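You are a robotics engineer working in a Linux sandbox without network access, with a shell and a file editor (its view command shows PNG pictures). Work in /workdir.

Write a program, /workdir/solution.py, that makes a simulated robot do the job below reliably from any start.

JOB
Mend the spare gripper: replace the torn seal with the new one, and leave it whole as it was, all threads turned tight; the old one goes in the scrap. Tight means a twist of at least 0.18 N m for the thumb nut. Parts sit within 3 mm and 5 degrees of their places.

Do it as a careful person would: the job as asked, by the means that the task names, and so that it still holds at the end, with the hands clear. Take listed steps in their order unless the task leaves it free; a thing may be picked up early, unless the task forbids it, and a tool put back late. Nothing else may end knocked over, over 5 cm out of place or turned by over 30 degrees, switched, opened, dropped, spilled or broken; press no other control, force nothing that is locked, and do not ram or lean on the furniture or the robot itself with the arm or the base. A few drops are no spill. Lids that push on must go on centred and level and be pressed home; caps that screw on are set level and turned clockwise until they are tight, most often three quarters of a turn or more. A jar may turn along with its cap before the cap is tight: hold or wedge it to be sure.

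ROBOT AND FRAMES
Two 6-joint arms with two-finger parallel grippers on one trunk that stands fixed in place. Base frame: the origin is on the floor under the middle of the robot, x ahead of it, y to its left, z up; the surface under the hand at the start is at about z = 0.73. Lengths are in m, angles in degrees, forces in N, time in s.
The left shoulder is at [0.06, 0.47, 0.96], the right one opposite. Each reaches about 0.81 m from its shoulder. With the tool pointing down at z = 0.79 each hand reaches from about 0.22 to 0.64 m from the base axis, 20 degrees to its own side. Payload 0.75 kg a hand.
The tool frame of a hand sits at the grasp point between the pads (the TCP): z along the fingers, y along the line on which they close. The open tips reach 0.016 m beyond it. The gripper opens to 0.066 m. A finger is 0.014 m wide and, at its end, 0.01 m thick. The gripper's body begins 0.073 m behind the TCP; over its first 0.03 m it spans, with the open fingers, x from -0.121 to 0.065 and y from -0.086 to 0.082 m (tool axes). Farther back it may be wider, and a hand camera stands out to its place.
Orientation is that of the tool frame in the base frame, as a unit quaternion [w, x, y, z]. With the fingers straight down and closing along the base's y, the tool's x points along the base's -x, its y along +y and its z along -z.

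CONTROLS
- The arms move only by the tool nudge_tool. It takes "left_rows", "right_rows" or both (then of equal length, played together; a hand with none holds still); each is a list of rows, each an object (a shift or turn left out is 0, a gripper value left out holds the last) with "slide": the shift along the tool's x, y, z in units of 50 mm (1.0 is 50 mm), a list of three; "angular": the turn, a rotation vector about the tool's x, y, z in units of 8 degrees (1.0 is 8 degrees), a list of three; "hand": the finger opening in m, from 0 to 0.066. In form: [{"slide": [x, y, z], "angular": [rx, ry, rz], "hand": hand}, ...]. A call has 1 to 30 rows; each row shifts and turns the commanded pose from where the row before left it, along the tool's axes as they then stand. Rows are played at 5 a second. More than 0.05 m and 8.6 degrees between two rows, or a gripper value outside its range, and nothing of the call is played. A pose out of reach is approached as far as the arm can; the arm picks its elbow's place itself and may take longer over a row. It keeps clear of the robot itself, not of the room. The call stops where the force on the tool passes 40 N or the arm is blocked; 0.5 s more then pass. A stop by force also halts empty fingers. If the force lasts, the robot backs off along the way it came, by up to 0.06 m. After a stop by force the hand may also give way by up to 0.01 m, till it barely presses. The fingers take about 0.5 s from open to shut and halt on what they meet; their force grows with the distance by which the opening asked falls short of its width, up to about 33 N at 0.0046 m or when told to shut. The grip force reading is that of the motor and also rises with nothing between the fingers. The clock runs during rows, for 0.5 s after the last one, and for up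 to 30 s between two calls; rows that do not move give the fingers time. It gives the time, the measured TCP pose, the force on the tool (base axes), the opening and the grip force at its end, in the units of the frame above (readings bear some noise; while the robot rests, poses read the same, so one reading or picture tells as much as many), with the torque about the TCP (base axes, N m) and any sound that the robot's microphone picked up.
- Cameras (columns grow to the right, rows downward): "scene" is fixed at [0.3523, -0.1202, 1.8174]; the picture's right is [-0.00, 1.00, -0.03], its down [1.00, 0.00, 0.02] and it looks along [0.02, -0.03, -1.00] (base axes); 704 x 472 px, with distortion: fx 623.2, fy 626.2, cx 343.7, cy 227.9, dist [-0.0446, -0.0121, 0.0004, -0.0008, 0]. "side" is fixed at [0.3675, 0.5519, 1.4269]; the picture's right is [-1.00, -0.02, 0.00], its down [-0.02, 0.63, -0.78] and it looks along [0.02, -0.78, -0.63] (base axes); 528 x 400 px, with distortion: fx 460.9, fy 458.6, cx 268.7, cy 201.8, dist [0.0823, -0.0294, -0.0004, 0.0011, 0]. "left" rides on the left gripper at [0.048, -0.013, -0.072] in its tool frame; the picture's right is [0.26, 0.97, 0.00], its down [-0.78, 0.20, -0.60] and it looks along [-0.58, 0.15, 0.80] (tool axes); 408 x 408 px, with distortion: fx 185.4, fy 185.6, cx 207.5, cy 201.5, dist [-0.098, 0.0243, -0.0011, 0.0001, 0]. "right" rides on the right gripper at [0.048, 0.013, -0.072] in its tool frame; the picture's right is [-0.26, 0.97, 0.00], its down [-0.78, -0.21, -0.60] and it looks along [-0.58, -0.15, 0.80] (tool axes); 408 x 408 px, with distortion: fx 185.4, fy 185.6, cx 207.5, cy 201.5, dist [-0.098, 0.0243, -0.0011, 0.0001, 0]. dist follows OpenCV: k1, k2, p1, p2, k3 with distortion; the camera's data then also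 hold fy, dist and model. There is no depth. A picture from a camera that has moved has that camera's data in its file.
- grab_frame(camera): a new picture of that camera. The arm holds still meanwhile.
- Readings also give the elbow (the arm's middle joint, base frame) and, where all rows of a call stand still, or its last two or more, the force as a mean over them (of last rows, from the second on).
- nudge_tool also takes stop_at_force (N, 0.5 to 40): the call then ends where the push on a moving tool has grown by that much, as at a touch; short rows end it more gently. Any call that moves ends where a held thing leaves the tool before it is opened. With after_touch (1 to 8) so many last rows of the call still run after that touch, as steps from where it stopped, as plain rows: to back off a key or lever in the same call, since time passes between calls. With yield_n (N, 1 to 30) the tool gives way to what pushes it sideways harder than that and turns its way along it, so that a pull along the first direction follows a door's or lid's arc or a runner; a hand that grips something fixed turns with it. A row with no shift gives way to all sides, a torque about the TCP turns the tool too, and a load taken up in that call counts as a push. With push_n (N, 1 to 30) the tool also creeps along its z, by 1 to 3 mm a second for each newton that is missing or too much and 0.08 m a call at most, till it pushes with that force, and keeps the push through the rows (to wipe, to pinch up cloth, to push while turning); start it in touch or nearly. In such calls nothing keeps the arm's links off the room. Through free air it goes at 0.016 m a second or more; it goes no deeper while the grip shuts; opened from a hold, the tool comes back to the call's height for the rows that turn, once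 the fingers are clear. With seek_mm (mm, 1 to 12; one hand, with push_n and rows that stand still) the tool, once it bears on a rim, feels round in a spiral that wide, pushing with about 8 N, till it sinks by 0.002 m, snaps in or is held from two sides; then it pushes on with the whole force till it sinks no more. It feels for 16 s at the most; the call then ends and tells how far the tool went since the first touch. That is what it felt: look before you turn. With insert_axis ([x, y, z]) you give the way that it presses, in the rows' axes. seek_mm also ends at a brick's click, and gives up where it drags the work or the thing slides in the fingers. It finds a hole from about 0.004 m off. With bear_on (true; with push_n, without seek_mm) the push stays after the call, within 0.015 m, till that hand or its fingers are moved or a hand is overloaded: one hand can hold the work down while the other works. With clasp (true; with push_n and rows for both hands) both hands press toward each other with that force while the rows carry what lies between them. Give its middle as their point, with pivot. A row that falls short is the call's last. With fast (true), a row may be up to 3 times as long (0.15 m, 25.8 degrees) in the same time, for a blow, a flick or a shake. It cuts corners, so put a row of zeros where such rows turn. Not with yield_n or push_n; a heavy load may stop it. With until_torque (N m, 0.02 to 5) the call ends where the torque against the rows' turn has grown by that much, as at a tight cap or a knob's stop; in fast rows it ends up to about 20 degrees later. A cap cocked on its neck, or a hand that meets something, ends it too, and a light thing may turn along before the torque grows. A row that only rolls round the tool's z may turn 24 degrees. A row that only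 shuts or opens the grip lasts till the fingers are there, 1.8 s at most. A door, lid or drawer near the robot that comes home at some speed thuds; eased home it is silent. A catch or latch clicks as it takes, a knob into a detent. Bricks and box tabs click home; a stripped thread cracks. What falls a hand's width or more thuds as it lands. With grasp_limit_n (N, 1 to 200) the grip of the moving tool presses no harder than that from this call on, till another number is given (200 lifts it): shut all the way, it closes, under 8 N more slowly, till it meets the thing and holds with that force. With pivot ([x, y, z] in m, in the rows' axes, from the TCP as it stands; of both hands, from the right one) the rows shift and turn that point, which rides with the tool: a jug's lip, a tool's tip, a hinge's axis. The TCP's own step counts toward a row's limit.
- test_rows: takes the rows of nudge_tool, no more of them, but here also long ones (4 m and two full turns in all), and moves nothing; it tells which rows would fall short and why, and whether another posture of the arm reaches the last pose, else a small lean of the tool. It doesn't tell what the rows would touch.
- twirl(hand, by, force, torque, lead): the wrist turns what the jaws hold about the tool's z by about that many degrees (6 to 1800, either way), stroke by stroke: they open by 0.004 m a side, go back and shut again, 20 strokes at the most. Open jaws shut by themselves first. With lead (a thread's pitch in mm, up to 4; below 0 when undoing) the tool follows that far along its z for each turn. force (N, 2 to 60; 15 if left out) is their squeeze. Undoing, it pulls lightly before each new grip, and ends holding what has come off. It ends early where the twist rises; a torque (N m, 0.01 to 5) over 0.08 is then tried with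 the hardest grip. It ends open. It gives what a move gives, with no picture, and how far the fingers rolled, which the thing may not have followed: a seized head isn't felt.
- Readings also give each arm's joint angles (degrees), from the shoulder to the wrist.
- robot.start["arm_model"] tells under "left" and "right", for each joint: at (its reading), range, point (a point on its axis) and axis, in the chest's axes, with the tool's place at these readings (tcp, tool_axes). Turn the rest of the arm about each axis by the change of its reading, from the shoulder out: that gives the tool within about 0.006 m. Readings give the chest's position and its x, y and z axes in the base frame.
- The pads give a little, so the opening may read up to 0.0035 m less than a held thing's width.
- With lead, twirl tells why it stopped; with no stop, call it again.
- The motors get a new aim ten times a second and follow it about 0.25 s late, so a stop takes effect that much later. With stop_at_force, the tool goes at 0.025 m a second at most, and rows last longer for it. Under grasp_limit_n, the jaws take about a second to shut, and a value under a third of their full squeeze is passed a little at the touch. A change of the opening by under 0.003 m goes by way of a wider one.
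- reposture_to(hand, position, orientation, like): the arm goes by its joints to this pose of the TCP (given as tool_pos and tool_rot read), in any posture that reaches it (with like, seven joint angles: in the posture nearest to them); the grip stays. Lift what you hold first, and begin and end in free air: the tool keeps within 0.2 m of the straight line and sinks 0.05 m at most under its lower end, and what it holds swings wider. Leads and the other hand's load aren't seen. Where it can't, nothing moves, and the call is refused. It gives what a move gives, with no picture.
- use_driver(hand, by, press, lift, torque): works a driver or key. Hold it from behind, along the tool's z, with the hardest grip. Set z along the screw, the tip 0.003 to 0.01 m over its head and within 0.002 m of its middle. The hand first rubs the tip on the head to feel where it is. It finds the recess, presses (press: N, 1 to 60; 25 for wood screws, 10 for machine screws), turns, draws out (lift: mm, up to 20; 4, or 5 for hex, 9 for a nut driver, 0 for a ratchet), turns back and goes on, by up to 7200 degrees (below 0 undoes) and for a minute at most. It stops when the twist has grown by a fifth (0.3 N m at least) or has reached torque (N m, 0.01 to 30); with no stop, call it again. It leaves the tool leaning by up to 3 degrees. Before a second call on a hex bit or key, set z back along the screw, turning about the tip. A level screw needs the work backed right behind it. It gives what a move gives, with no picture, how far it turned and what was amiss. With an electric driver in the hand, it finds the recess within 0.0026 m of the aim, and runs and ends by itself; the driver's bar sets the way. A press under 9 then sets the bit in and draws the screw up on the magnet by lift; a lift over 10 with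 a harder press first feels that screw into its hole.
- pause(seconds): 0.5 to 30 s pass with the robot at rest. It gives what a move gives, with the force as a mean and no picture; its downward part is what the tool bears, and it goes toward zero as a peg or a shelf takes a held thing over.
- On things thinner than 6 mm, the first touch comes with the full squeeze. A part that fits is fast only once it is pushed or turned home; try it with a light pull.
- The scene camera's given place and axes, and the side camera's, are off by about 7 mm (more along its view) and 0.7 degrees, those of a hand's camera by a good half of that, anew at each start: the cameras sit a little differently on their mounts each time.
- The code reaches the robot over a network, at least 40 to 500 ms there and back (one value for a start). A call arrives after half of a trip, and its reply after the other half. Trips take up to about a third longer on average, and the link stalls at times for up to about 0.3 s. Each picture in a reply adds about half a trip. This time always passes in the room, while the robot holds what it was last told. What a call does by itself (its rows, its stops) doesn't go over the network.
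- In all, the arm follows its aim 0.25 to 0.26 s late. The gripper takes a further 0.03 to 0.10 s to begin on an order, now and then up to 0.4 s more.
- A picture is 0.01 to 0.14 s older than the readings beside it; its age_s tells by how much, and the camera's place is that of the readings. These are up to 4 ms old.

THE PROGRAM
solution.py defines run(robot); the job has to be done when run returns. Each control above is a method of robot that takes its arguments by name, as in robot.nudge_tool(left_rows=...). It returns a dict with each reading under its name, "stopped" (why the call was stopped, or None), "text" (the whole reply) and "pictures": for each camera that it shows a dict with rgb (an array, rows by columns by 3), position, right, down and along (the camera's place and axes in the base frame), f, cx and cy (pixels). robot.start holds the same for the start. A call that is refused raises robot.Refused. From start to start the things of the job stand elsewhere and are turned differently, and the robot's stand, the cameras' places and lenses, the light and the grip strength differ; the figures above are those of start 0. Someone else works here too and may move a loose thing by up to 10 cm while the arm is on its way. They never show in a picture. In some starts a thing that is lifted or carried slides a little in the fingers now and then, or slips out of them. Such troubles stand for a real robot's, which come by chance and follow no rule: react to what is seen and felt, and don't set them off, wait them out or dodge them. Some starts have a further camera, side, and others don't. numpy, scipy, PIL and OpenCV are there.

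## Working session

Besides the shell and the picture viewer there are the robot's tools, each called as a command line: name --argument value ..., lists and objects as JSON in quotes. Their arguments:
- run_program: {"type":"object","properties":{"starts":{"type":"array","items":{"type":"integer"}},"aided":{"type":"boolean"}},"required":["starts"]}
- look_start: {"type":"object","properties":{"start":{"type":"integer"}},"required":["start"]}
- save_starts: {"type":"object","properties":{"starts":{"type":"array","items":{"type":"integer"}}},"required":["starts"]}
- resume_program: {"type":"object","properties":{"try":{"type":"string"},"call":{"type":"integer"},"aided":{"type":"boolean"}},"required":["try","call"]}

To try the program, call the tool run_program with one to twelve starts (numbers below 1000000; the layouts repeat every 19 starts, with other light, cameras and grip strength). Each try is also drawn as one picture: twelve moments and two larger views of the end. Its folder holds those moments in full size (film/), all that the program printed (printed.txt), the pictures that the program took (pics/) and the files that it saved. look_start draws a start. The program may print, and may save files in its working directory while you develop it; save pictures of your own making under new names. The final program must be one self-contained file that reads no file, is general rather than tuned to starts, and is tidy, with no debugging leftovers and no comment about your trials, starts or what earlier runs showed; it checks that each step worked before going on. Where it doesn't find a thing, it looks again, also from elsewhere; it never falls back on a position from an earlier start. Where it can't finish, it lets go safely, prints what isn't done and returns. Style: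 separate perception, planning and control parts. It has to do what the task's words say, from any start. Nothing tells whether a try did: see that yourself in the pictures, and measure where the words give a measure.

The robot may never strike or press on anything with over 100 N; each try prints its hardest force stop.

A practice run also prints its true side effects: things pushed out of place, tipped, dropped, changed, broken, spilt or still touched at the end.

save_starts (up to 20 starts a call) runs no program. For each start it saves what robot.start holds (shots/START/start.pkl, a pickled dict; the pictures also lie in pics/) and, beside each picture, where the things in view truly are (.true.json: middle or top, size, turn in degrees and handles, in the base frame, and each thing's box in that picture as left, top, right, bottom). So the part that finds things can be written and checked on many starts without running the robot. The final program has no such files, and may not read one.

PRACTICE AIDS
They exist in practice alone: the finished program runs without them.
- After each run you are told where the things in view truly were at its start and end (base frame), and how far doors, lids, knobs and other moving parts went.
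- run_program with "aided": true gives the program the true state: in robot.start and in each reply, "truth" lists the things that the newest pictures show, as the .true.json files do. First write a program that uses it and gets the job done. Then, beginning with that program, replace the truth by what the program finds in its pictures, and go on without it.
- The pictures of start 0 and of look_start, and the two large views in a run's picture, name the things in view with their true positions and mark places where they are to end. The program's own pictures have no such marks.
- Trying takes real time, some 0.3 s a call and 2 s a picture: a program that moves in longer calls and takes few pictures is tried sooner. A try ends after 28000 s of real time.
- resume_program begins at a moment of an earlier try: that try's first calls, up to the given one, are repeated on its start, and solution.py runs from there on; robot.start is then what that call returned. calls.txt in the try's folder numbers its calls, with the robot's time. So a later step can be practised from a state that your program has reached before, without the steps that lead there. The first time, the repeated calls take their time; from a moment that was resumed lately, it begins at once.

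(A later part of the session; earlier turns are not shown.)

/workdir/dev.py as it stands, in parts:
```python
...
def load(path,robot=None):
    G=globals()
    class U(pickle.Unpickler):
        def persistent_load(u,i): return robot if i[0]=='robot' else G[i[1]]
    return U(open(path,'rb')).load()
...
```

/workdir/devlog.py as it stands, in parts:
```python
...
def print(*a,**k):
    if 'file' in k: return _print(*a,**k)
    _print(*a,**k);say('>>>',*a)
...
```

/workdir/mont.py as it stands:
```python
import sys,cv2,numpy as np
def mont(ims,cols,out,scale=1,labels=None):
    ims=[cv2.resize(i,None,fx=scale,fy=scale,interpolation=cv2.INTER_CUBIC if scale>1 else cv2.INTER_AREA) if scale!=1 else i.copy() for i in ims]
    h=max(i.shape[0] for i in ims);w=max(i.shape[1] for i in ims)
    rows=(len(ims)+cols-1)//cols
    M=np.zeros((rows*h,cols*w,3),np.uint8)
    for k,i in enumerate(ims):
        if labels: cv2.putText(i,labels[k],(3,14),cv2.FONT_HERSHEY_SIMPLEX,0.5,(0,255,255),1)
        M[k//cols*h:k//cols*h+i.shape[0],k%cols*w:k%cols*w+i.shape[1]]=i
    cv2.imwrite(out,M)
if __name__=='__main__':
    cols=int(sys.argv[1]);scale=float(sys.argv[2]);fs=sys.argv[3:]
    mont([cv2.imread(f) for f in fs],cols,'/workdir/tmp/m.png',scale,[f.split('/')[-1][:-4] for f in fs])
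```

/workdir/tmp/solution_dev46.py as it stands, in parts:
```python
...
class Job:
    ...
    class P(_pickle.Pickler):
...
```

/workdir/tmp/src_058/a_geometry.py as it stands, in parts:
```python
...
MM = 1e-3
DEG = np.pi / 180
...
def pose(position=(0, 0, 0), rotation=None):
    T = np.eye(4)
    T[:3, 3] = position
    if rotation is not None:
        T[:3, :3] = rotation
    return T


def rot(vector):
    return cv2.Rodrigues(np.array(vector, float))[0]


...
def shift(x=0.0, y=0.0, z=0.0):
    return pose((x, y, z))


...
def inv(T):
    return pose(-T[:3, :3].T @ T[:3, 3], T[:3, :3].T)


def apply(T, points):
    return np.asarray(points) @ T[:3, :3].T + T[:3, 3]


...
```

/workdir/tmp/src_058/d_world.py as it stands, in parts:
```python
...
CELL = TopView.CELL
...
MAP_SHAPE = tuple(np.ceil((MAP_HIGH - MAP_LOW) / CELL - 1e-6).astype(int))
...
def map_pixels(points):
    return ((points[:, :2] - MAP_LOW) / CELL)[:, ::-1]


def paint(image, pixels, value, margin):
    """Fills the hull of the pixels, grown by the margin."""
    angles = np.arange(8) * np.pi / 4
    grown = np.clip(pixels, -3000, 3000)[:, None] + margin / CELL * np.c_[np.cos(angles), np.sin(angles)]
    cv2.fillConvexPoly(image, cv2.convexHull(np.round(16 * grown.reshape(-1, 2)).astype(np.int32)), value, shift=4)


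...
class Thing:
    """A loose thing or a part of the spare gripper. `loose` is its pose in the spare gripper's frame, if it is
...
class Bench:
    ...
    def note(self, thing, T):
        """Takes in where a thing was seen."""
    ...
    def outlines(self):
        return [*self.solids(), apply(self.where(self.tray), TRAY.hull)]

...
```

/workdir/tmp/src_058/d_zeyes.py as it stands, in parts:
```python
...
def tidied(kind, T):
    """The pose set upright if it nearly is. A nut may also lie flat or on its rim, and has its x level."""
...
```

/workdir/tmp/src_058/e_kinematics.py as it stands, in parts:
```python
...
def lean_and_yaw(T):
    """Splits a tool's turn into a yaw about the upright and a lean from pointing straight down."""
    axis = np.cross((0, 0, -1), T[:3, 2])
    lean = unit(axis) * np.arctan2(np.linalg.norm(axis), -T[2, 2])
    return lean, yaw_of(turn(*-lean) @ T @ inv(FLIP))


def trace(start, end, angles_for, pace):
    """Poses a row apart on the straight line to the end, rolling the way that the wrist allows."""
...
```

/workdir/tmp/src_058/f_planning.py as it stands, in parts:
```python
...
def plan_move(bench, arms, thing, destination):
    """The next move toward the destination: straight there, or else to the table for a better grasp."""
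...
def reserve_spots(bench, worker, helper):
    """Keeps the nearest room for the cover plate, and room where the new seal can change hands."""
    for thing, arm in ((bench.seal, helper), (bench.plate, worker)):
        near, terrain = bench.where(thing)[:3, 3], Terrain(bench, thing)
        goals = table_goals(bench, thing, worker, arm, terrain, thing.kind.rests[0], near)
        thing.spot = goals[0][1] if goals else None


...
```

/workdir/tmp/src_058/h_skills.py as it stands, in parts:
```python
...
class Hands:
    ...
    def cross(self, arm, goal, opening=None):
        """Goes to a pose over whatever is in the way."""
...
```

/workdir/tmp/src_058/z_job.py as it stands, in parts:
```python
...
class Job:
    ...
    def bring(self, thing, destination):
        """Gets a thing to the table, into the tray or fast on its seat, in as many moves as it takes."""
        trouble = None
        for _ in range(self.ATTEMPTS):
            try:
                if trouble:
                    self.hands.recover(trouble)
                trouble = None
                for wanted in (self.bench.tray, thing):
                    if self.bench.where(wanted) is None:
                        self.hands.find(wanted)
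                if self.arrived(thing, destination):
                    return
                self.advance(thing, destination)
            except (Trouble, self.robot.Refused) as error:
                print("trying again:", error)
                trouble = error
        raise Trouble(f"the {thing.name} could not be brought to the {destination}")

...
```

```bash
cd /workdir; cat devlog.py; cat x_monkey.py; cat dev.py
```

```text
import pickle as _pickle, os as _os, time as _time, traceback as _tb
np.set_printoptions(precision=2,suppress=True,linewidth=190)
def fmt(t): return '[%s | %s]'%(' '.join('%.1f'%(x/MM) for x in t[:3]),' '.join('%.1f'%(x/DEG) for x in t[3:]))
def fp(T): return 'None' if T is None else '(%.1f %.1f %.1f yaw %.0f tilt %.0f)'%(T[0,3]/MM,T[1,3]/MM,(T[2,3]-TABLE)/MM,yaw_of(T)/DEG,tilt_of(T)/DEG)
def ft(T):
    l,y=lean_and_yaw(T);return '(%.1f %.1f %.1f yaw %.0f lean %.0f)'%(T[0,3]/MM,T[1,3]/MM,(T[2,3]-TABLE)/MM,y/DEG,np.linalg.norm(l)/DEG)
_KINDS=('PLATE','NEW_SEAL','TORN_SEAL','NUT','FINGER','TRAY')
def _dump(obj,path,robot):
    G=globals()
    class P(_pickle.Pickler):
        def persistent_id(p,o):
            if o is robot: return ('robot',)
            if isinstance(o,type) and G.get(o.__name__) is o and o.__module__==Logged.__module__: return ('cls',o.__name__)
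            if isinstance(o,Kind): return ('cls',[k for k in _KINDS if G[k] is o][0])
    with open(path,'wb') as f: P(f).dump(obj)
def _load(path,robot):
    G=globals()
    class U(_pickle.Unpickler):
        def persistent_load(u,i): return robot if i[0]=='robot' else G[i[1]]
    return U(open(path,'rb')).load()
class Logged:
    def __init__(s, robot):
        s._r = robot; s.start = robot.start; s.Refused = robot.Refused; s.log = [("start", {}, s._strip(robot.start))]; s.calls=0; s.truth=robot.start.get('truth',[]); s.time=0; s.pics=0
    @staticmethod
    def _strip(r):
        r = dict(r)
        r["pictures"] = {c: {k: v for k, v in p.items() if k != "rgb"} for c, p in (r.get("pictures") or {}).items()}
        return r
    def __getattr__(s, name):
        def call(**kw):
            s.calls+=1; r = getattr(s._r, name)(**kw); s.time=r.get('time',s.time)
            s.log.append((name, kw, s._strip(r)))
            if name=='grab_frame': s.truth=r.get('truth',[]); s.pics+=1; s.raw=r['pictures'][kw['camera']]
            if r.get('stopped') or r.get('heard'): say('  !',r.get('stopped'),r.get('heard'))
            return r
        return call
    def note(s, kind, **kw):
        s.log.append((kind, kw, {}))
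    def save(s):
        _dump(s.log,"log.pkl",s)
    def checkpoint(s,name,obj):
        _dump((s.calls,obj),'ck_%s.pkl'%name,s); say('CHECKPOINT',name)
    def restore(s,path):
        s.calls,obj=_load(path,s)
        return obj
ROBOT=None
def say(*a):
    with open('dev.txt','a') as f: print('%4d %4.0f'%(ROBOT.calls,ROBOT.time) if ROBOT else '',*a,file=f)
def _after(cls,name,f):
    old=getattr(cls,name)
    def new(self,*a,**k):
        t=_time.process_time();n=ROBOT.calls if ROBOT else 0
        r=old(self,*a,**k);f(self,r,a,k,_time.process_time()-t,(ROBOT.calls if ROBOT else 0)-n);return r
    setattr(cls,name,new)
def _before(cls,name,f):
    old=getattr(cls,name)
    def new(self,*a,**k): f(self,a,k);return old(self,*a,**k)
    setattr(cls,name,new)
_TRUE={'finger':'gripper finger','new seal':'seal','scrap tray':'scrap tray'}
def _true(thing,T):
    if not ROBOT or T is None: return ''
    c=apply(T,thing.kind.middle);ts=[t for t in ROBOT.truth if t['name']==_TRUE.get(thing.name,thing.name) and 'centre' in t]
    if not ts: return ''
    t=min(ts,key=lambda t:np.linalg.norm(c-t['centre']));return 'true-bel %s tilt %s'%((t['centre']-c)/MM,t.get('tilt'))
_last={}
_refit=refit
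def refit(*a,**k):
    _last['fit']=f=_refit(*a,**k);_last.setdefault('all',[]).append(f);return f
def _fits():
    fs=[f for f in _last.pop('all',[]) if f]
    return ' '.join('m%.2f/n%.0f'%(f.match,f.count) for f in sorted(fs,key=lambda f:-f.score)[:3])
def _note(kind,view,**kw):
    if ROBOT: ROBOT.note(kind,pic=view.number,side=view.arm.side,q=view.q,mount=view.arm.mount,width=view.width_,camera=view.camera,**kw)
def _view(s,r,a,k,dt,n): s.number=ROBOT.pics if ROBOT else 0;s.width_=s.arm.width;s.raw=a[1]
_after(View,'__init__',_view)
_sight=Eyes.sight_stand
def sight_stand(s,view,*a,**k):
    before=inv(s.bench.stand)@view.camera@inv(view.arm.mount);t=_time.process_time();r=_sight(s,view,*a,**k);f=_last.get('fit')
    seen=inv(f.T)@inv(view.arm.mount) if f else before
    say('  stand p%d'%view.number,view.arm.side,r,_fits(),'innov',fmt(np.r_[seen[:3,3]-before[:3,3],rotvec(seen[:3,:3]@before[:3,:3].T)]),'%.1fs'%(_time.process_time()-t))
    _note('stand',view,ok=r,fit=f,on={i:(t.seated,t.fast) for i,t in enumerate(s.bench.things)},stand=s.bench.stand,held=view.arm.held and (view.arm.held.thing.name,view.arm.held.T));return r
Eyes.sight_stand=sight_stand
def _loc(s,r,a,k,dt,n):
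    say('  locate p%d'%a[0].number,a[1].name,fp(r),_fits(),fmt(gap(s.bench.where(a[1]),r)) if r is not None else 'expected '+fp(s.bench.where(a[1])),_true(a[1],r if r is not None else s.bench.where(a[1])))
    _note('locate',a[0],name=a[1].name,T=r,prior=s.bench.where(a[1]))
_after(Eyes,'locate',_loc)
def _search(s,r,a,k,dt,n):
    say('  search p%d'%a[0].number,a[1].name,a[4:],fp(r),_fits(),_true(a[1],r),'%.1fs'%dt);_note('search',a[0],name=a[1].name,T=r,centre=a[2],radius=a[3])
_after(Eyes,'search',_search)
_hold=Eyes.check_hold
def check_hold(s,view):
    h=view.arm.held;T=h.T;r=_hold(s,view);say('  hold p%d'%view.number,r,_fits(),fmt(gap(T,h.T)),_true(h.thing,view.arm.tool@h.T));_note('hold',view,name=h.thing.name,T=h.T,prior=T);return r
Eyes.check_hold=check_hold
def _settle(s,r,a,k,dt,n):
    p=a[1] if len(a)>1 else np.zeros(3)
    if n or not r: say('  settle',r,n,'miss',fmt(np.r_[apply(s.tool,p)-apply(a[0],p),rotvec(s.tool[:3,:3]@a[0][:3,:3].T)]))
_after(Arm,'settle',_settle)
def _state(tag):
    def f(s,r,a,k,dt,n): say('  '+tag,'%.1f'%(a[0]/MM),'tool',ft(s.tool),'part',fp(s.tool@s.held.T) if s.held else '','F',s.force,'w %.1f'%(s.width/MM))
    return f
for _n in ('sink','stir','grip'): _after(Arm,_n,_state(_n))
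_after(Arm,'roll',lambda s,r,a,k,dt,n:say('  roll %.0f'%(a[0]/DEG),'q5 %.0f'%(s.q[5]/DEG),'twist %.3f'%s.twist,ft(s.tool),'F',s.force,'w %.1f'%(s.width/MM)) if s.width<.03 else 0)
_after(Hands,'cross',lambda s,r,a,k,dt,n:say('  went',a[0].side,ft(a[0].tool),'miss',(a[0].tool[:3,3]-a[1][:3,3])/MM,'F',a[0].force))
_before(Hands,'let_go',lambda s,a,k:say('  let go',fp(a[0].tool@a[0].held.T),'F',a[0].force))
_before(Job,'bring',lambda s,a,k:(ROBOT.checkpoint('%02d'%(12-len(s.steps)),s),say('BRING',a[0].name,a[1])))
_plan_move=plan_move
def plan_move(*a):
    t=_time.process_time();p=_plan_move(*a)
    say(' plan',*((p.arm.side,'final' if p.final else '','cost %.2f'%p.cost,'from',fp(p.place),'tool',ft(p.tool),'to',fp(p.goal),'tool',ft(p.goal@inv(p.hold.T))) if p else ('NONE',)),'%.1fs'%(_time.process_time()-t));return p
_plan_push=plan_push
def plan_push(*a):
    t=_time.process_time();p=_plan_push(*a)
    say(' push',*((p[0].arm.side,'rake' if p[0].rake else type(p[0]).__name__,fp(a[0].where(a[2])),ft(p[1]),ft(p[2])) if p else ('NONE',)),'%.1fs'%(_time.process_time()-t));return p
_mend=Job.mend
def mend(s):
    try: _mend(s)
    except (Trouble,Missing): raise
    except Exception: say('>>> CRASH',_tb.format_exc());raise
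Job.mend=mend
_run=run
_print=print
def print(*a,**k):
    if 'file' in k: return _print(*a,**k)
    _print(*a,**k);say('>>>',*a)
def main(robot): _run(robot)
def resume(robot,path):
    job=robot.restore(path)
    for arm in job.arms: arm.reply=robot.start
    Job.__init__=lambda s,robot:s.__dict__.update(job.__dict__)
    Job.survey=lambda s:0
    _run(robot)
def run(robot):
    global ROBOT
    ROBOT=robot=Logged(robot)
    try: main(robot)
    except Exception: print(_tb.format_exc())
    finally: robot.save();say('END',robot.pics,'pictures')
Thing.found_again=False
Bench.pared=0

import random as _random
RATE={'thumb nut':.022,'finger':.003,'cover plate':.008,'new seal':.008,'torn seal':.008}
_send=Arm.send
_rng=_random.Random()
def _send_drop(s,rows,**o):
    if s.held and len(rows)>3 and DROPS[0]<4:
        for k in range(1,len(rows)-2):
            if _rng.random()<RATE[s.held.thing.name]:
                held=s.held
                stopped=_send(s,rows[:k-1],**o) if k>30 else None
                if stopped: return stopped
                s.held=None;DROPS[0]+=1
                stopped=_send(s,[*rows[k-1 if k>30 else 0:k],(rows[k][0],min(OPEN,s.width+.008)),*rows[k+1:k+2]])
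                s.held=held
                if stopped: return stopped
                at=s.tool@held.T;vv=s.tool[:3,:3]@rows[k][0][:3]/.2
                _send(s,[(np.zeros(6),None)]*4)
                ROBOT.grab_frame(camera='scene')
                name=_TRUE.get(held.thing.name,held.thing.name)
                say('  !! MONKEY dropped',held.thing.name,'at',fp(at),'v',vv,'now',[(np.round(np.array(t['centre'])*1e3-(0,0,730)).tolist(),t.get('tilt')) for t in ROBOT.truth if t['name']==name and 'centre' in t])
                raise Slipped(f"the {held.thing.name} slipped out of the jaws")
    return _send(s,rows,**o)
DROPS=[0]
Arm.send=_send_drop
import glob,pickle,json,sys,os
for _f in sorted(glob.glob(os.environ.get('SRC','/workdir/src')+'/[a-z]_*.py')):
    exec(compile(open(_f).read(),_f,'exec'))
from mont import mont
np.set_printoptions(precision=2,suppress=True,linewidth=170)
def load_pic(path):
    d=json.load(open(path+'.json')); d['rgb']=cv2.imread(path+'.png')[:,:,::-1]
    return Picture(d)
def overlay(pic,items,scale=4,box=None,pad=15,size=None,gamma=1.0):
    outs=[Outline(pic,s,T,b) for s,T,b in items]
    px=np.concatenate([o.pixel for o in outs])
    if box is None:
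        if len(px)==0: box=(0,0,pic.width,pic.height)
        else:
            lo=np.maximum(px.min(0)-pad,0).astype(int);hi=np.minimum(px.max(0)+pad,[pic.width,pic.height]).astype(int)
            box=(lo[0],lo[1],hi[0],hi[1])
    if size: scale=size/max(box[2]-box[0],box[3]-box[1])
    im=cv2.resize(pic.rgb[box[1]:box[3],box[0]:box[2],::-1],None,fx=scale,fy=scale,interpolation=cv2.INTER_CUBIC)
    im=(255*(im/255.)**gamma).astype(np.uint8)
    cols=[(0,255,0),(255,0,255),(255,255,0),(0,128,255)]
    for k,o in enumerate(outs):
        for p in o.pixel:
            q=((p-box[:2]+.5)*scale-.5)*16
            cv2.circle(im,(int(q[0]),int(q[1])),16,cols[k%4],-1,cv2.LINE_AA,4)
    return im
def fmt(t): return '[%s | %s]'%(' '.join('%6.1f'%(x/MM) for x in t[:3]),' '.join('%5.1f'%(x/DEG) for x in t[3:]))
def qpose(p,q): return pose(p,Rotation.from_quat([q[1],q[2],q[3],q[0]]).as_matrix())
def bundle(build,par,free,groups,rounds=4,sig=0.7,prior_sd=2.0,verbose=True):
    """build(par,key)->Shape; groups: dict(T,prior,cov,views=[(pic,key,blockers)])"""
    p0=dict(par)
    for it in range(rounds):
        n=len(free);H=np.eye(n)/prior_sd**2;g=np.array([(p0[k]-par[k])/prior_sd**2 for k in free]);back=[];ss=0;sw=0
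        cache={}
        for G in groups:
            A=np.zeros((6+n,6+n));b=np.zeros(6+n)
            for pic,key,bl in G['views']:
                if key not in cache:
                    s=build(par,key);ds=[]
                    for k in free:
                        e=1e-4
                        s2=build({**par,k:par[k]+e},key)
                        if len(s2.point)!=len(s.point): e=-e;s2=build({**par,k:par[k]+e},key)
                        ds.append((s2.point-s.point)/e)
                    cache[key]=(s,np.array(ds))
                s,ds=cache[key]
                o=Outline(pic,s,G['T'],bl)
                if len(o.index)<5: continue
                ev=EdgeEvidence(pic,o,4)
                w,aim=ev.equations(np.zeros(len(o.index)),sig)
                J=np.c_[o.jacobian,np.einsum('knj,nj->nk',ds[:,o.index],o.jacobian[:,:3])]
                ss+=w@aim**2;sw+=w.sum()
                w=w/0.5**2
                A+=J.T@(J*w[:,None]);b+=J.T@(w*aim)
            P=np.linalg.inv(G['cov']);A[:6,:6]+=P;b[:6]+=P@gap(G['T'],G['prior'])
            Ai=np.linalg.inv(A[:6,:6])
            H+=A[6:,6:]-A[6:,:6]@Ai@A[:6,6:];g+=b[6:]-A[6:,:6]@Ai@b[:6]
            back.append((Ai,A[:6,6:],b[:6]))
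        d=np.linalg.solve(H,g);sd=np.sqrt(np.diag(np.linalg.inv(H)))
        for k,x in zip(free,d): par[k]+=x
        for G,(Ai,B,b) in zip(groups,back): G['T']=G['T']@step(Ai@(b-B@d))
    if verbose: print('rms %.3f n %.0f'%(np.sqrt(ss/sw),sw),' '.join('%s=%.2f(%.2f)'%(k,par[k],s) for k,s in zip(free,sd)))
    return par
def load(path,robot=None):
    G=globals()
    class U(pickle.Unpickler):
        def persistent_load(u,i): return robot if i[0]=='robot' else G[i[1]]
    return U(open(path,'rb')).load()
def fp(T): return 'None' if T is None else '(%.1f %.1f %.1f yaw %.0f tilt %.0f)'%(T[0,3]/MM,T[1,3]/MM,(T[2,3]-TABLE)/MM,yaw_of(T)/DEG,tilt_of(T)/DEG)
def ft(T):
    l,y=lean_and_yaw(T);return '(%.1f %.1f %.1f yaw %.0f lean %.0f)'%(T[0,3]/MM,T[1,3]/MM,(T[2,3]-TABLE)/MM,y/DEG,np.linalg.norm(l)/DEG)
def load_run(d):
    log=load(d+'/log.pkl')
    files=sorted(f[:-4] for f in glob.glob(d+'/pics/*.png') if not os.path.basename(f).startswith('000_'))
    k=len(files)-sum(len(r.get('pictures') or {}) for n,_,r in log if n!='start')
    for name,kw,r in log:
        for c in (r.get('pictures') or {}):
            if name=='start': r['pictures'][c]['file']=d+'/pics/000_'+c
            else:
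                assert files[k].endswith(c),(files[k],c); r['pictures'][c]['file']=files[k];k+=1
    return log
Bench.pared=0
```

```bash
cd /workdir; cat t67.py; echo ------; cat t69.py; echo -----; cat t60.py; for r in runs/*/ck_00.pkl; do echo -n "${r%/*} "; done | sed 's/runs\///g' | tail -c 1800
```

```text
from dev import *
import time
from multiprocessing import Pool
class R: pass
def case(args):
    run,what,k,seed=args
    Thing.found_again=False
    job=load('/workdir/runs/%s/ck_%s.pkl'%(run,'08' if what=='nut' else '10'),R())[1]
    b=job.bench;th=b.nuts[0] if what=='nut' else b.fingers[0];kind=th.kind
    rng=np.random.default_rng(seed);ter=Terrain(b,th)
    while True:
        p=b.stand[:3,3]+np.r_[rng.normal(0,.11,2),0]
        T=tidied(kind,shift(*p)@turn(z=rng.uniform(0,6.3))@kind.rests[k])
        if ter.empty[cells(apply(T,thing_points(kind)))].min()>.02 and any(any(feasible_grasps(a,th,T,ter,GRASPS[kind])) for a in job.arms): break
    b.note(th,T);th.tried=[];out=[];t=time.time()
    for n in range(6):
        pl=plan_move(b,job.arms,th,'seat')
        if pl is None: out.append('NONE');break
        if pl.final: out.append('ok');break
        rest=max(range(len(kind.rests)),key=lambda j:kind.rests[j][2,:3]@pl.goal[2,:3])
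        G=pl.goal;R0=kind.rests[rest]
        w=np.cross(G[:3,:3]@R0[2,:3],(0,0,1));G=pose(G[:3,3],rot(w/(np.linalg.norm(w)+1e-9)*np.arcsin(min(1,np.linalg.norm(w))))@G[:3,:3])
        G=shift(*(apply(pl.goal,kind.middle)-apply(G,kind.middle))[:2],b.level-apply(G,kind.hull)[:,2].min())@G
        b.note(th,tidied(kind,G));out.append('%s%d'%(pl.arm.side[0],rest))
    else: out.append('LOOP')
    return '%s %s %d at %s: %s %.0fs'%(run,what,k,np.round((p-b.stand[:3,3])[:2]*1e3),' '.join(out),time.time()-t)
if __name__=='__main__':
    runs=['053_start0','053_start2','053_start18']+['047_start%d'%s for s in range(138,150)]+['046_start%d'%s for s in (107,112,129,136,137,16,3,115,117,118,119,120)]
    seen={};
    for r in runs: seen.setdefault(int(r.split('start')[1])%19,r)
    print(sorted(seen))
    what=sys.argv[1];ks=eval(sys.argv[2])
    with Pool(2) as P:
        for s in P.imap(case,[(r,what,k,1000*int(sys.argv[3])+10*l+i) for l,r in sorted(seen.items()) for i,k in enumerate(ks)]): print(s,flush=True)
------
from dev import *
import time
class R: pass
job=load('/workdir/runs/053_start21/ck_08.pkl',R())[1]
b=job.bench;th=b.nuts[0]
for T in (b.where(th),tidied(NUT,shift(.580,-.510,b.level)@turn(z=np.pi)@NUT.rests[1])):
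    b.note(th,T);t=time.time();p=plan_move(b,job.arms,th,'seat');print(fp(T),p.arm.side,'%.2f'%p.cost,ft(p.tool),fp(p.goal),ft(p.goal@inv(p.hold.T)),'%.0fs'%(time.time()-t))
-----
from dev import *
import time
class R: pass
job=load('/workdir/runs/049_start156/ck_11.pkl',R())[1]
b=job.bench;arm=job.arms[0];eyes=job.hands.eyes
nut=b.nuts[1];Thing.found_again=False
def view(n,width):
    p='/workdir/runs/048_start156/pics/%03d_right'%n
    d=json.load(open(p+'.json')); d['rgb']=cv2.imread(p+'.png')[:,:,::-1]
    arm.reply=dict(arm.reply);arm.reply['right_gripper_width']=width
    return View(arm,d)
if __name__=='__main__':
    b.lose(nut,np.array([.4,-.25,.73]))
    for n in (167,172,174,177,179,181,191,194,196,198,201,213,220,222,229,231,238,242,245):
        v=view(n,.066);eyes.sight_tray(v)
        T=eyes.search(v,nut,np.array([.45,-.34,.73]),.12)
        print(n,fp(b.where(b.tray)),'nut',fp(T), None if T is None else (apply(T,NUT.middle)*1e3,T[:3,2]))
        if T is not None and n>185:
            b.note(nut,T);t=time.time();p=plan_move(b,job.arms,nut,'table');print('   plan',p and (ft(p.tool),p.cost),'%.1f'%(time.time()-t));b.lose(nut,np.array([.4,-.25,.73]))
t2 022_start3 022_start4 022_start5 022_start6 022_start9 023_start10 023_start12 023_start15 023_start16 023_start18 023_start21 023_start23 023_start32 023_start36 023_start7 023_start8 023_start9 024_start10 024_start12 024_start13 024_start16 024_start19 024_start24 024_start26 024_start37 025_start38 025_start39 025_start40 025_start41 025_start42 025_start43 025_start44 025_start46 032_start100 032_start101 032_start102 032_start103 032_start104 032_start105 032_start106 032_start107 032_start108 032_start109 032_start110 032_start111 033_start1 033_start10 033_start13 033_start15 033_start17 033_start3 033_start5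 033_start8 034_start20 034_start22 034_start25 034_start27 034_start28 034_start30 034_start33 034_start55 039_start112 039_start113 039_start114 039_start115 039_start116 039_start117 039_start118 039_start119 039_start120 039_start121 039_start122 039_start123 041_start107 041_start116 041_start120 041_start136 041_start137 041_start16 041_start25 041_start3 042_start116 042_start120 042_start126 042_start136 042_start137 042_start16 042_start25 042_start3 046_start107 046_start112 046_start115 046_start117 046_start118 046_start119 046_start120 046_start129 046_start136 046_start137 046_start16 046_start3 047_start138 047_start139 047_start140 047_start141 047_start142 047_start143 047_start144 047_start145 047_start146 047_start147 047_start148 047_start149 050_start0 050_start1 050_start2 050_start4 050_start5 050_start8 051_start0 051_start1 051_start2 051_start3 051_start4 051_start5 052_start0 052_start1 052_start2 052_start3 052_start5 052_start6 053_start0 053_start12 053_start18 053_start19 053_start2 053_start21 053_start37 053_start7 054_start12 054_start21 054_start31 054_start35 054_start45 054_start47 054_start48 054_start53 056_start164 
```

```bash
cd /workdir; for r in runs/0{39,40,46,47,48,55,58}_*; do n=$(grep -c . $r/printed.txt 2>/dev/null); if [ "$n" != 0 ]; then echo "$r: $(sed 's/trying again: //' $r/printed.txt | uniq -c | head -7 | sed 's/^ *//' | tr '\n' ';')"; fi; done
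```

```text
runs/039_start116: 1 the scrap tray is not where it was;
runs/039_start118: 1 the thumb nut is not where it was;
runs/039_start119: 1 the new seal lies otherwise than planned;1 the thumb nut does not go on;
runs/039_start120: 2 the cover plate slipped out of the jaws;
runs/040_start126: 1 the finger slipped out of the jaws;1 the finger is not where it was;
runs/040_start128: 1 the cover plate is not where it was;1 the jaws did not close well on the thumb nut;
runs/040_start129: 1 the cover plate is not where it was;1 the cover plate slipped out of the jaws;1 the thumb nut lies otherwise than planned;
runs/040_start130: 1 the finger slipped out of the jaws;1 the finger lies otherwise than planned;2 the finger is not where it was;
runs/040_start132: 1 the new seal is not where it was;1 the new seal sits too crooked in the jaws;
runs/046_start112: 1 the cover plate slipped out of the jaws;
runs/046_start129: 1 the thumb nut slipped out of the jaws;
runs/046_start16: 1 the new seal lies otherwise than planned;
runs/047_start139: 1 the cover plate is not where it was;
runs/047_start142: 1 the thumb nut slipped out of the jaws;
runs/047_start147: 1 the thumb nut is not where it was;
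runs/047_start149: 1 the new seal lies otherwise than planned;
runs/048_start151: 1 the cover plate slipped out of the jaws;1 the new seal is not where it was;1 the cover plate slipped out of the jaws;1 the thumb nut slipped out of the jaws;
runs/048_start152: 1 the jaws met something on their way to the new seal;1 the thumb nut is not where it was;
runs/048_start154: 1 the cover plate is not where it was;
runs/048_start155: 1 the thumb nut slipped out of the jaws;
runs/048_start156: 1 the thumb nut slipped out of the jaws;6 there is no way to take the thumb nut;16 the thumb nut is not where it was;1 stopped: the thumb nut could not be brought to the table;1 not done: thumb nut to the table;1 not done: cover plate to the table;1 not done: torn seal to the tray;
runs/048_start157: 1 the new seal lies otherwise than planned;
runs/055_start164: 1 the thumb nut is not where it was;22 there is no way to take the thumb nut;1 stopped: the thumb nut could not be brought to the seat;1 not done: thumb nut to the seat;2 not done: finger to the seat;
runs/055_start168: 1 the cover plate slipped out of the jaws;
runs/058_start175: 1 the new seal is not where it was;
runs/058_start178: 1 the finger lies otherwise than planned;
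runs/058_start180: 1 the cover plate slipped out of the jaws;1 the cover plate cannot be pushed that way;3 there is no way to take the cover plate;1 the cover plate cannot be pushed that way;2 the thumb nut slipped out of the jaws;2 the finger is not where it was;1 there is no way to take the finger;
runs/058_start184: 1 the new seal is not where it was;
```

```bash
cd /workdir; cat > t80.py <<'EOF'
from dev import *
import time
from multiprocessing import Pool
class R: pass
def settle_goal(b,kind,G):
    rest=max(range(len(kind.rests)),key=lambda j:kind.rests[j][2,:3]@G[2,:3]);R0=kind.rests[rest];G0=G
    w=np.cross(G[:3,:3]@R0[2,:3],(0,0,1));G=pose(G[:3,3],rot(w/(np.linalg.norm(w)+1e-9)*np.arcsin(min(1,np.linalg.norm(w))))@G[:3,:3])
    return tidied(kind,shift(*(apply(G0,kind.middle)-apply(G,kind.middle))[:2],b.level-apply(G,kind.hull)[:,2].min())@G)
def case(run):
    Thing.found_again=False
    job=load('/workdir/runs/%s/ck_00.pkl'%run,R())[1];b=job.bench
    for t in b.things: t.spot=None
    reserve_spots(b,*job.arms)
    im=np.zeros((*MAP_SHAPE,3),np.uint8);im[b.bare]=(110,110,110);im[b.strange>0]=(40,70,90)
    for c in b.outlines():
        m=np.zeros(MAP_SHAPE,np.uint8);paint(m,map_pixels(c),1,0);im[m>0]=(200,200,200)
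    out=[];t0=time.time();spots={}
    for th,dest in job.steps:
        for n in range(4):
            p=plan_move(b,job.arms,th,dest)
            if p is None: out.append(th.name+' NONE');break
            col={'finger':(0,0,255),'thumb nut':(0,220,255),'cover plate':(255,255,255),'torn seal':(0,160,100),'new seal':(255,120,0)}[th.name]
            if dest!='seat' or th is b.seal:
                tr=[p.tool,*trace(p.tool,p.goal@inv(p.hold.T),p.arm.angles_for,12*MM)]
                cv2.polylines(im,[np.int32(map_pixels(np.array([apply(T@p.hold.T,th.kind.middle) for T in tr])))],False,col,1)
                if not p.final:
                    m=np.zeros(MAP_SHAPE,np.uint8);paint(m,map_pixels(apply(p.goal,th.kind.hull)),1,0);im[m>0]=col
                    l=lean_and_yaw(p.goal@inv(p.hold.T))[0]
                    out.append('%s(%.0f %.0f|%.2f L%.0f)'%(th.name.split()[-1][0],*p.goal[:2,3]*1e3,p.cost,np.linalg.norm(l)/DEG))
            if p.final and dest=='seat':
                b.note(th,p.goal);th.fast=True;break
            b.note(th,settle_goal(b,th.kind,p.goal) if not p.final else p.goal)
            if dest!='seat': break
            if th is not b.seal: out.append('REGRASP '+th.name)
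    k=1/CELL
    im=im[int(.07*k):int(.62*k),int(.15*k):int(1.08*k)]
    return run,' '.join(out)+' %.0fs'%(time.time()-t0),cv2.resize(im,(372,220),interpolation=cv2.INTER_AREA)
if __name__=='__main__':
    runs=['053_start0','053_start2','053_start18']+['047_start%d'%s for s in range(138,150)]+['046_start%d'%s for s in (107,112,129,136,137,16,3,115,117,118,119,120)]
    seen={}
    for r in runs: seen.setdefault(int(r.split('start')[1])%19,r)
    with Pool(2) as P: res=P.map(case,[r for l,r in sorted(seen.items())],1)
    for l,(r,s,_) in zip(sorted(seen),res): print(l,s)
    mont([r[2] for r in res],4,'/workdir/tmp/m.png',1,[str(l) for l in sorted(seen)])
EOF
time OMP_NUM_THREADS=1 OPENBLAS_NUM_THREADS=1 python3 t80.py; echo $((180%19)) $((164%19)) $((156%19))
```

```text
0 f(291 -201|0.37 L0) f(369 -481|0.37 L0) n(290 -410|0.48 L0) n(600 -470|0.46 L0) p(360 -320|0.64 L0) 3s
1 f(371 -479|0.35 L0) f(521 -231|0.34 L0) n(290 -210|0.20 L0) n(290 -130|0.46 L0) p(350 -320|0.46 L0) s(300 0|0.42 L0) 3s
2 f(501 -279|0.26 L0) f(490 -191|0.28 L0) n(330 -480|0.34 L0) n(570 -470|0.29 L0) p(310 -360|0.48 L0) 3s
3 f(471 -271|0.36 L0) f(599 -501|0.49 L0) n(340 -490|0.32 L0) n(470 -80|0.58 L0) p(310 -370|0.45 L0) 4s
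4 f(381 -499|0.36 L0) f(521 -231|0.34 L0) n(290 -200|0.21 L0) n(290 -420|0.46 L0) p(330 -310|0.49 L0) s(300 10|0.38 L0) 3s
5 f(381 -479|0.36 L0) f(541 -231|0.31 L0) n(290 -210|0.20 L0) n(290 -420|0.44 L0) p(350 -320|0.48 L0) s(300 10|0.65 L10) 4s
6 f(381 -479|0.37 L0) f(531 -231|0.33 L0) n(290 -200|0.19 L0) n(280 -270|0.42 L0) p(370 -320|0.54 L0) s(300 0|0.45 L10) 3s
7 f(481 -231|0.28 L0) f(490 -151|0.34 L0) n(330 -440|0.37 L0) n(570 -380|0.32 L0) p(300 -310|0.50 L0) s(310 30|0.86 L10) 5s
8 f(421 -449|0.33 L0) f(300 -421|0.45 L0) n(540 -480|0.33 L0) n(480 -520|0.41 L0) p(560 -350|0.40 L0) s(300 0|0.47 L0) 5s
9 f(381 -499|0.38 L0) f(290 -171|0.48 L0) n(510 -250|0.39 L0) n(300 -420|0.43 L0) p(360 -320|0.50 L0) 2s
10 f(490 -209|0.32 L0) f(329 -501|0.42 L0) n(570 -420|0.31 L0) n(570 -490|0.39 L0) p(310 -320|0.52 L0) 4s
11 f(491 -231|0.29 L0) f(329 -481|0.36 L0) n(580 -380|0.34 L0) n(580 -450|0.36 L0) p(310 -320|0.48 L0) 4s
12 f(490 -219|0.33 L0) f(490 -141|0.46 L0) n(330 -440|0.34 L0) n(350 -500|0.45 L0) p(310 -320|0.47 L0) s(300 10|0.68 L0) 5s
13 f(371 -499|0.38 L0) f(521 -241|0.32 L0) n(290 -230|0.34 L0) n(290 -150|0.46 L0) p(350 -330|0.51 L0) s(300 0|0.44 L0) 4s
14 f(541 -249|0.33 L0) f(291 -201|0.36 L0) n(380 -440|0.27 L0) n(310 -430|0.37 L0) p(360 -320|0.54 L0) 2s
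15 f(371 -479|0.37 L0) f(291 -211|0.38 L0) n(520 -240|0.33 L0) n(280 -410|0.47 L0) p(360 -320|0.67 L0) 2s
16 f(541 -229|0.28 L0) f(379 -481|0.36 L0) n(290 -200|0.19 L0) n(280 -270|0.42 L0) p(370 -320|0.55 L0) s(300 10|0.50 L0) 4s
17 f(391 -459|0.31 L0) f(509 -511|0.47 L0) n(510 -230|0.30 L0) n(300 -380|0.39 L0) p(520 -350|0.43 L0) s(300 10|0.57 L0) 4s
18 f(321 -389|0.17 L0) f(300 -311|0.27 L0) n(590 -420|0.30 L0) n(370 -510|0.31 L0) p(500 -200|0.30 L0) s(310 10|0.42 L0) 4s
9 12 4
real	0m40.888s
user	1m16.809s
sys	0m0.978s
```

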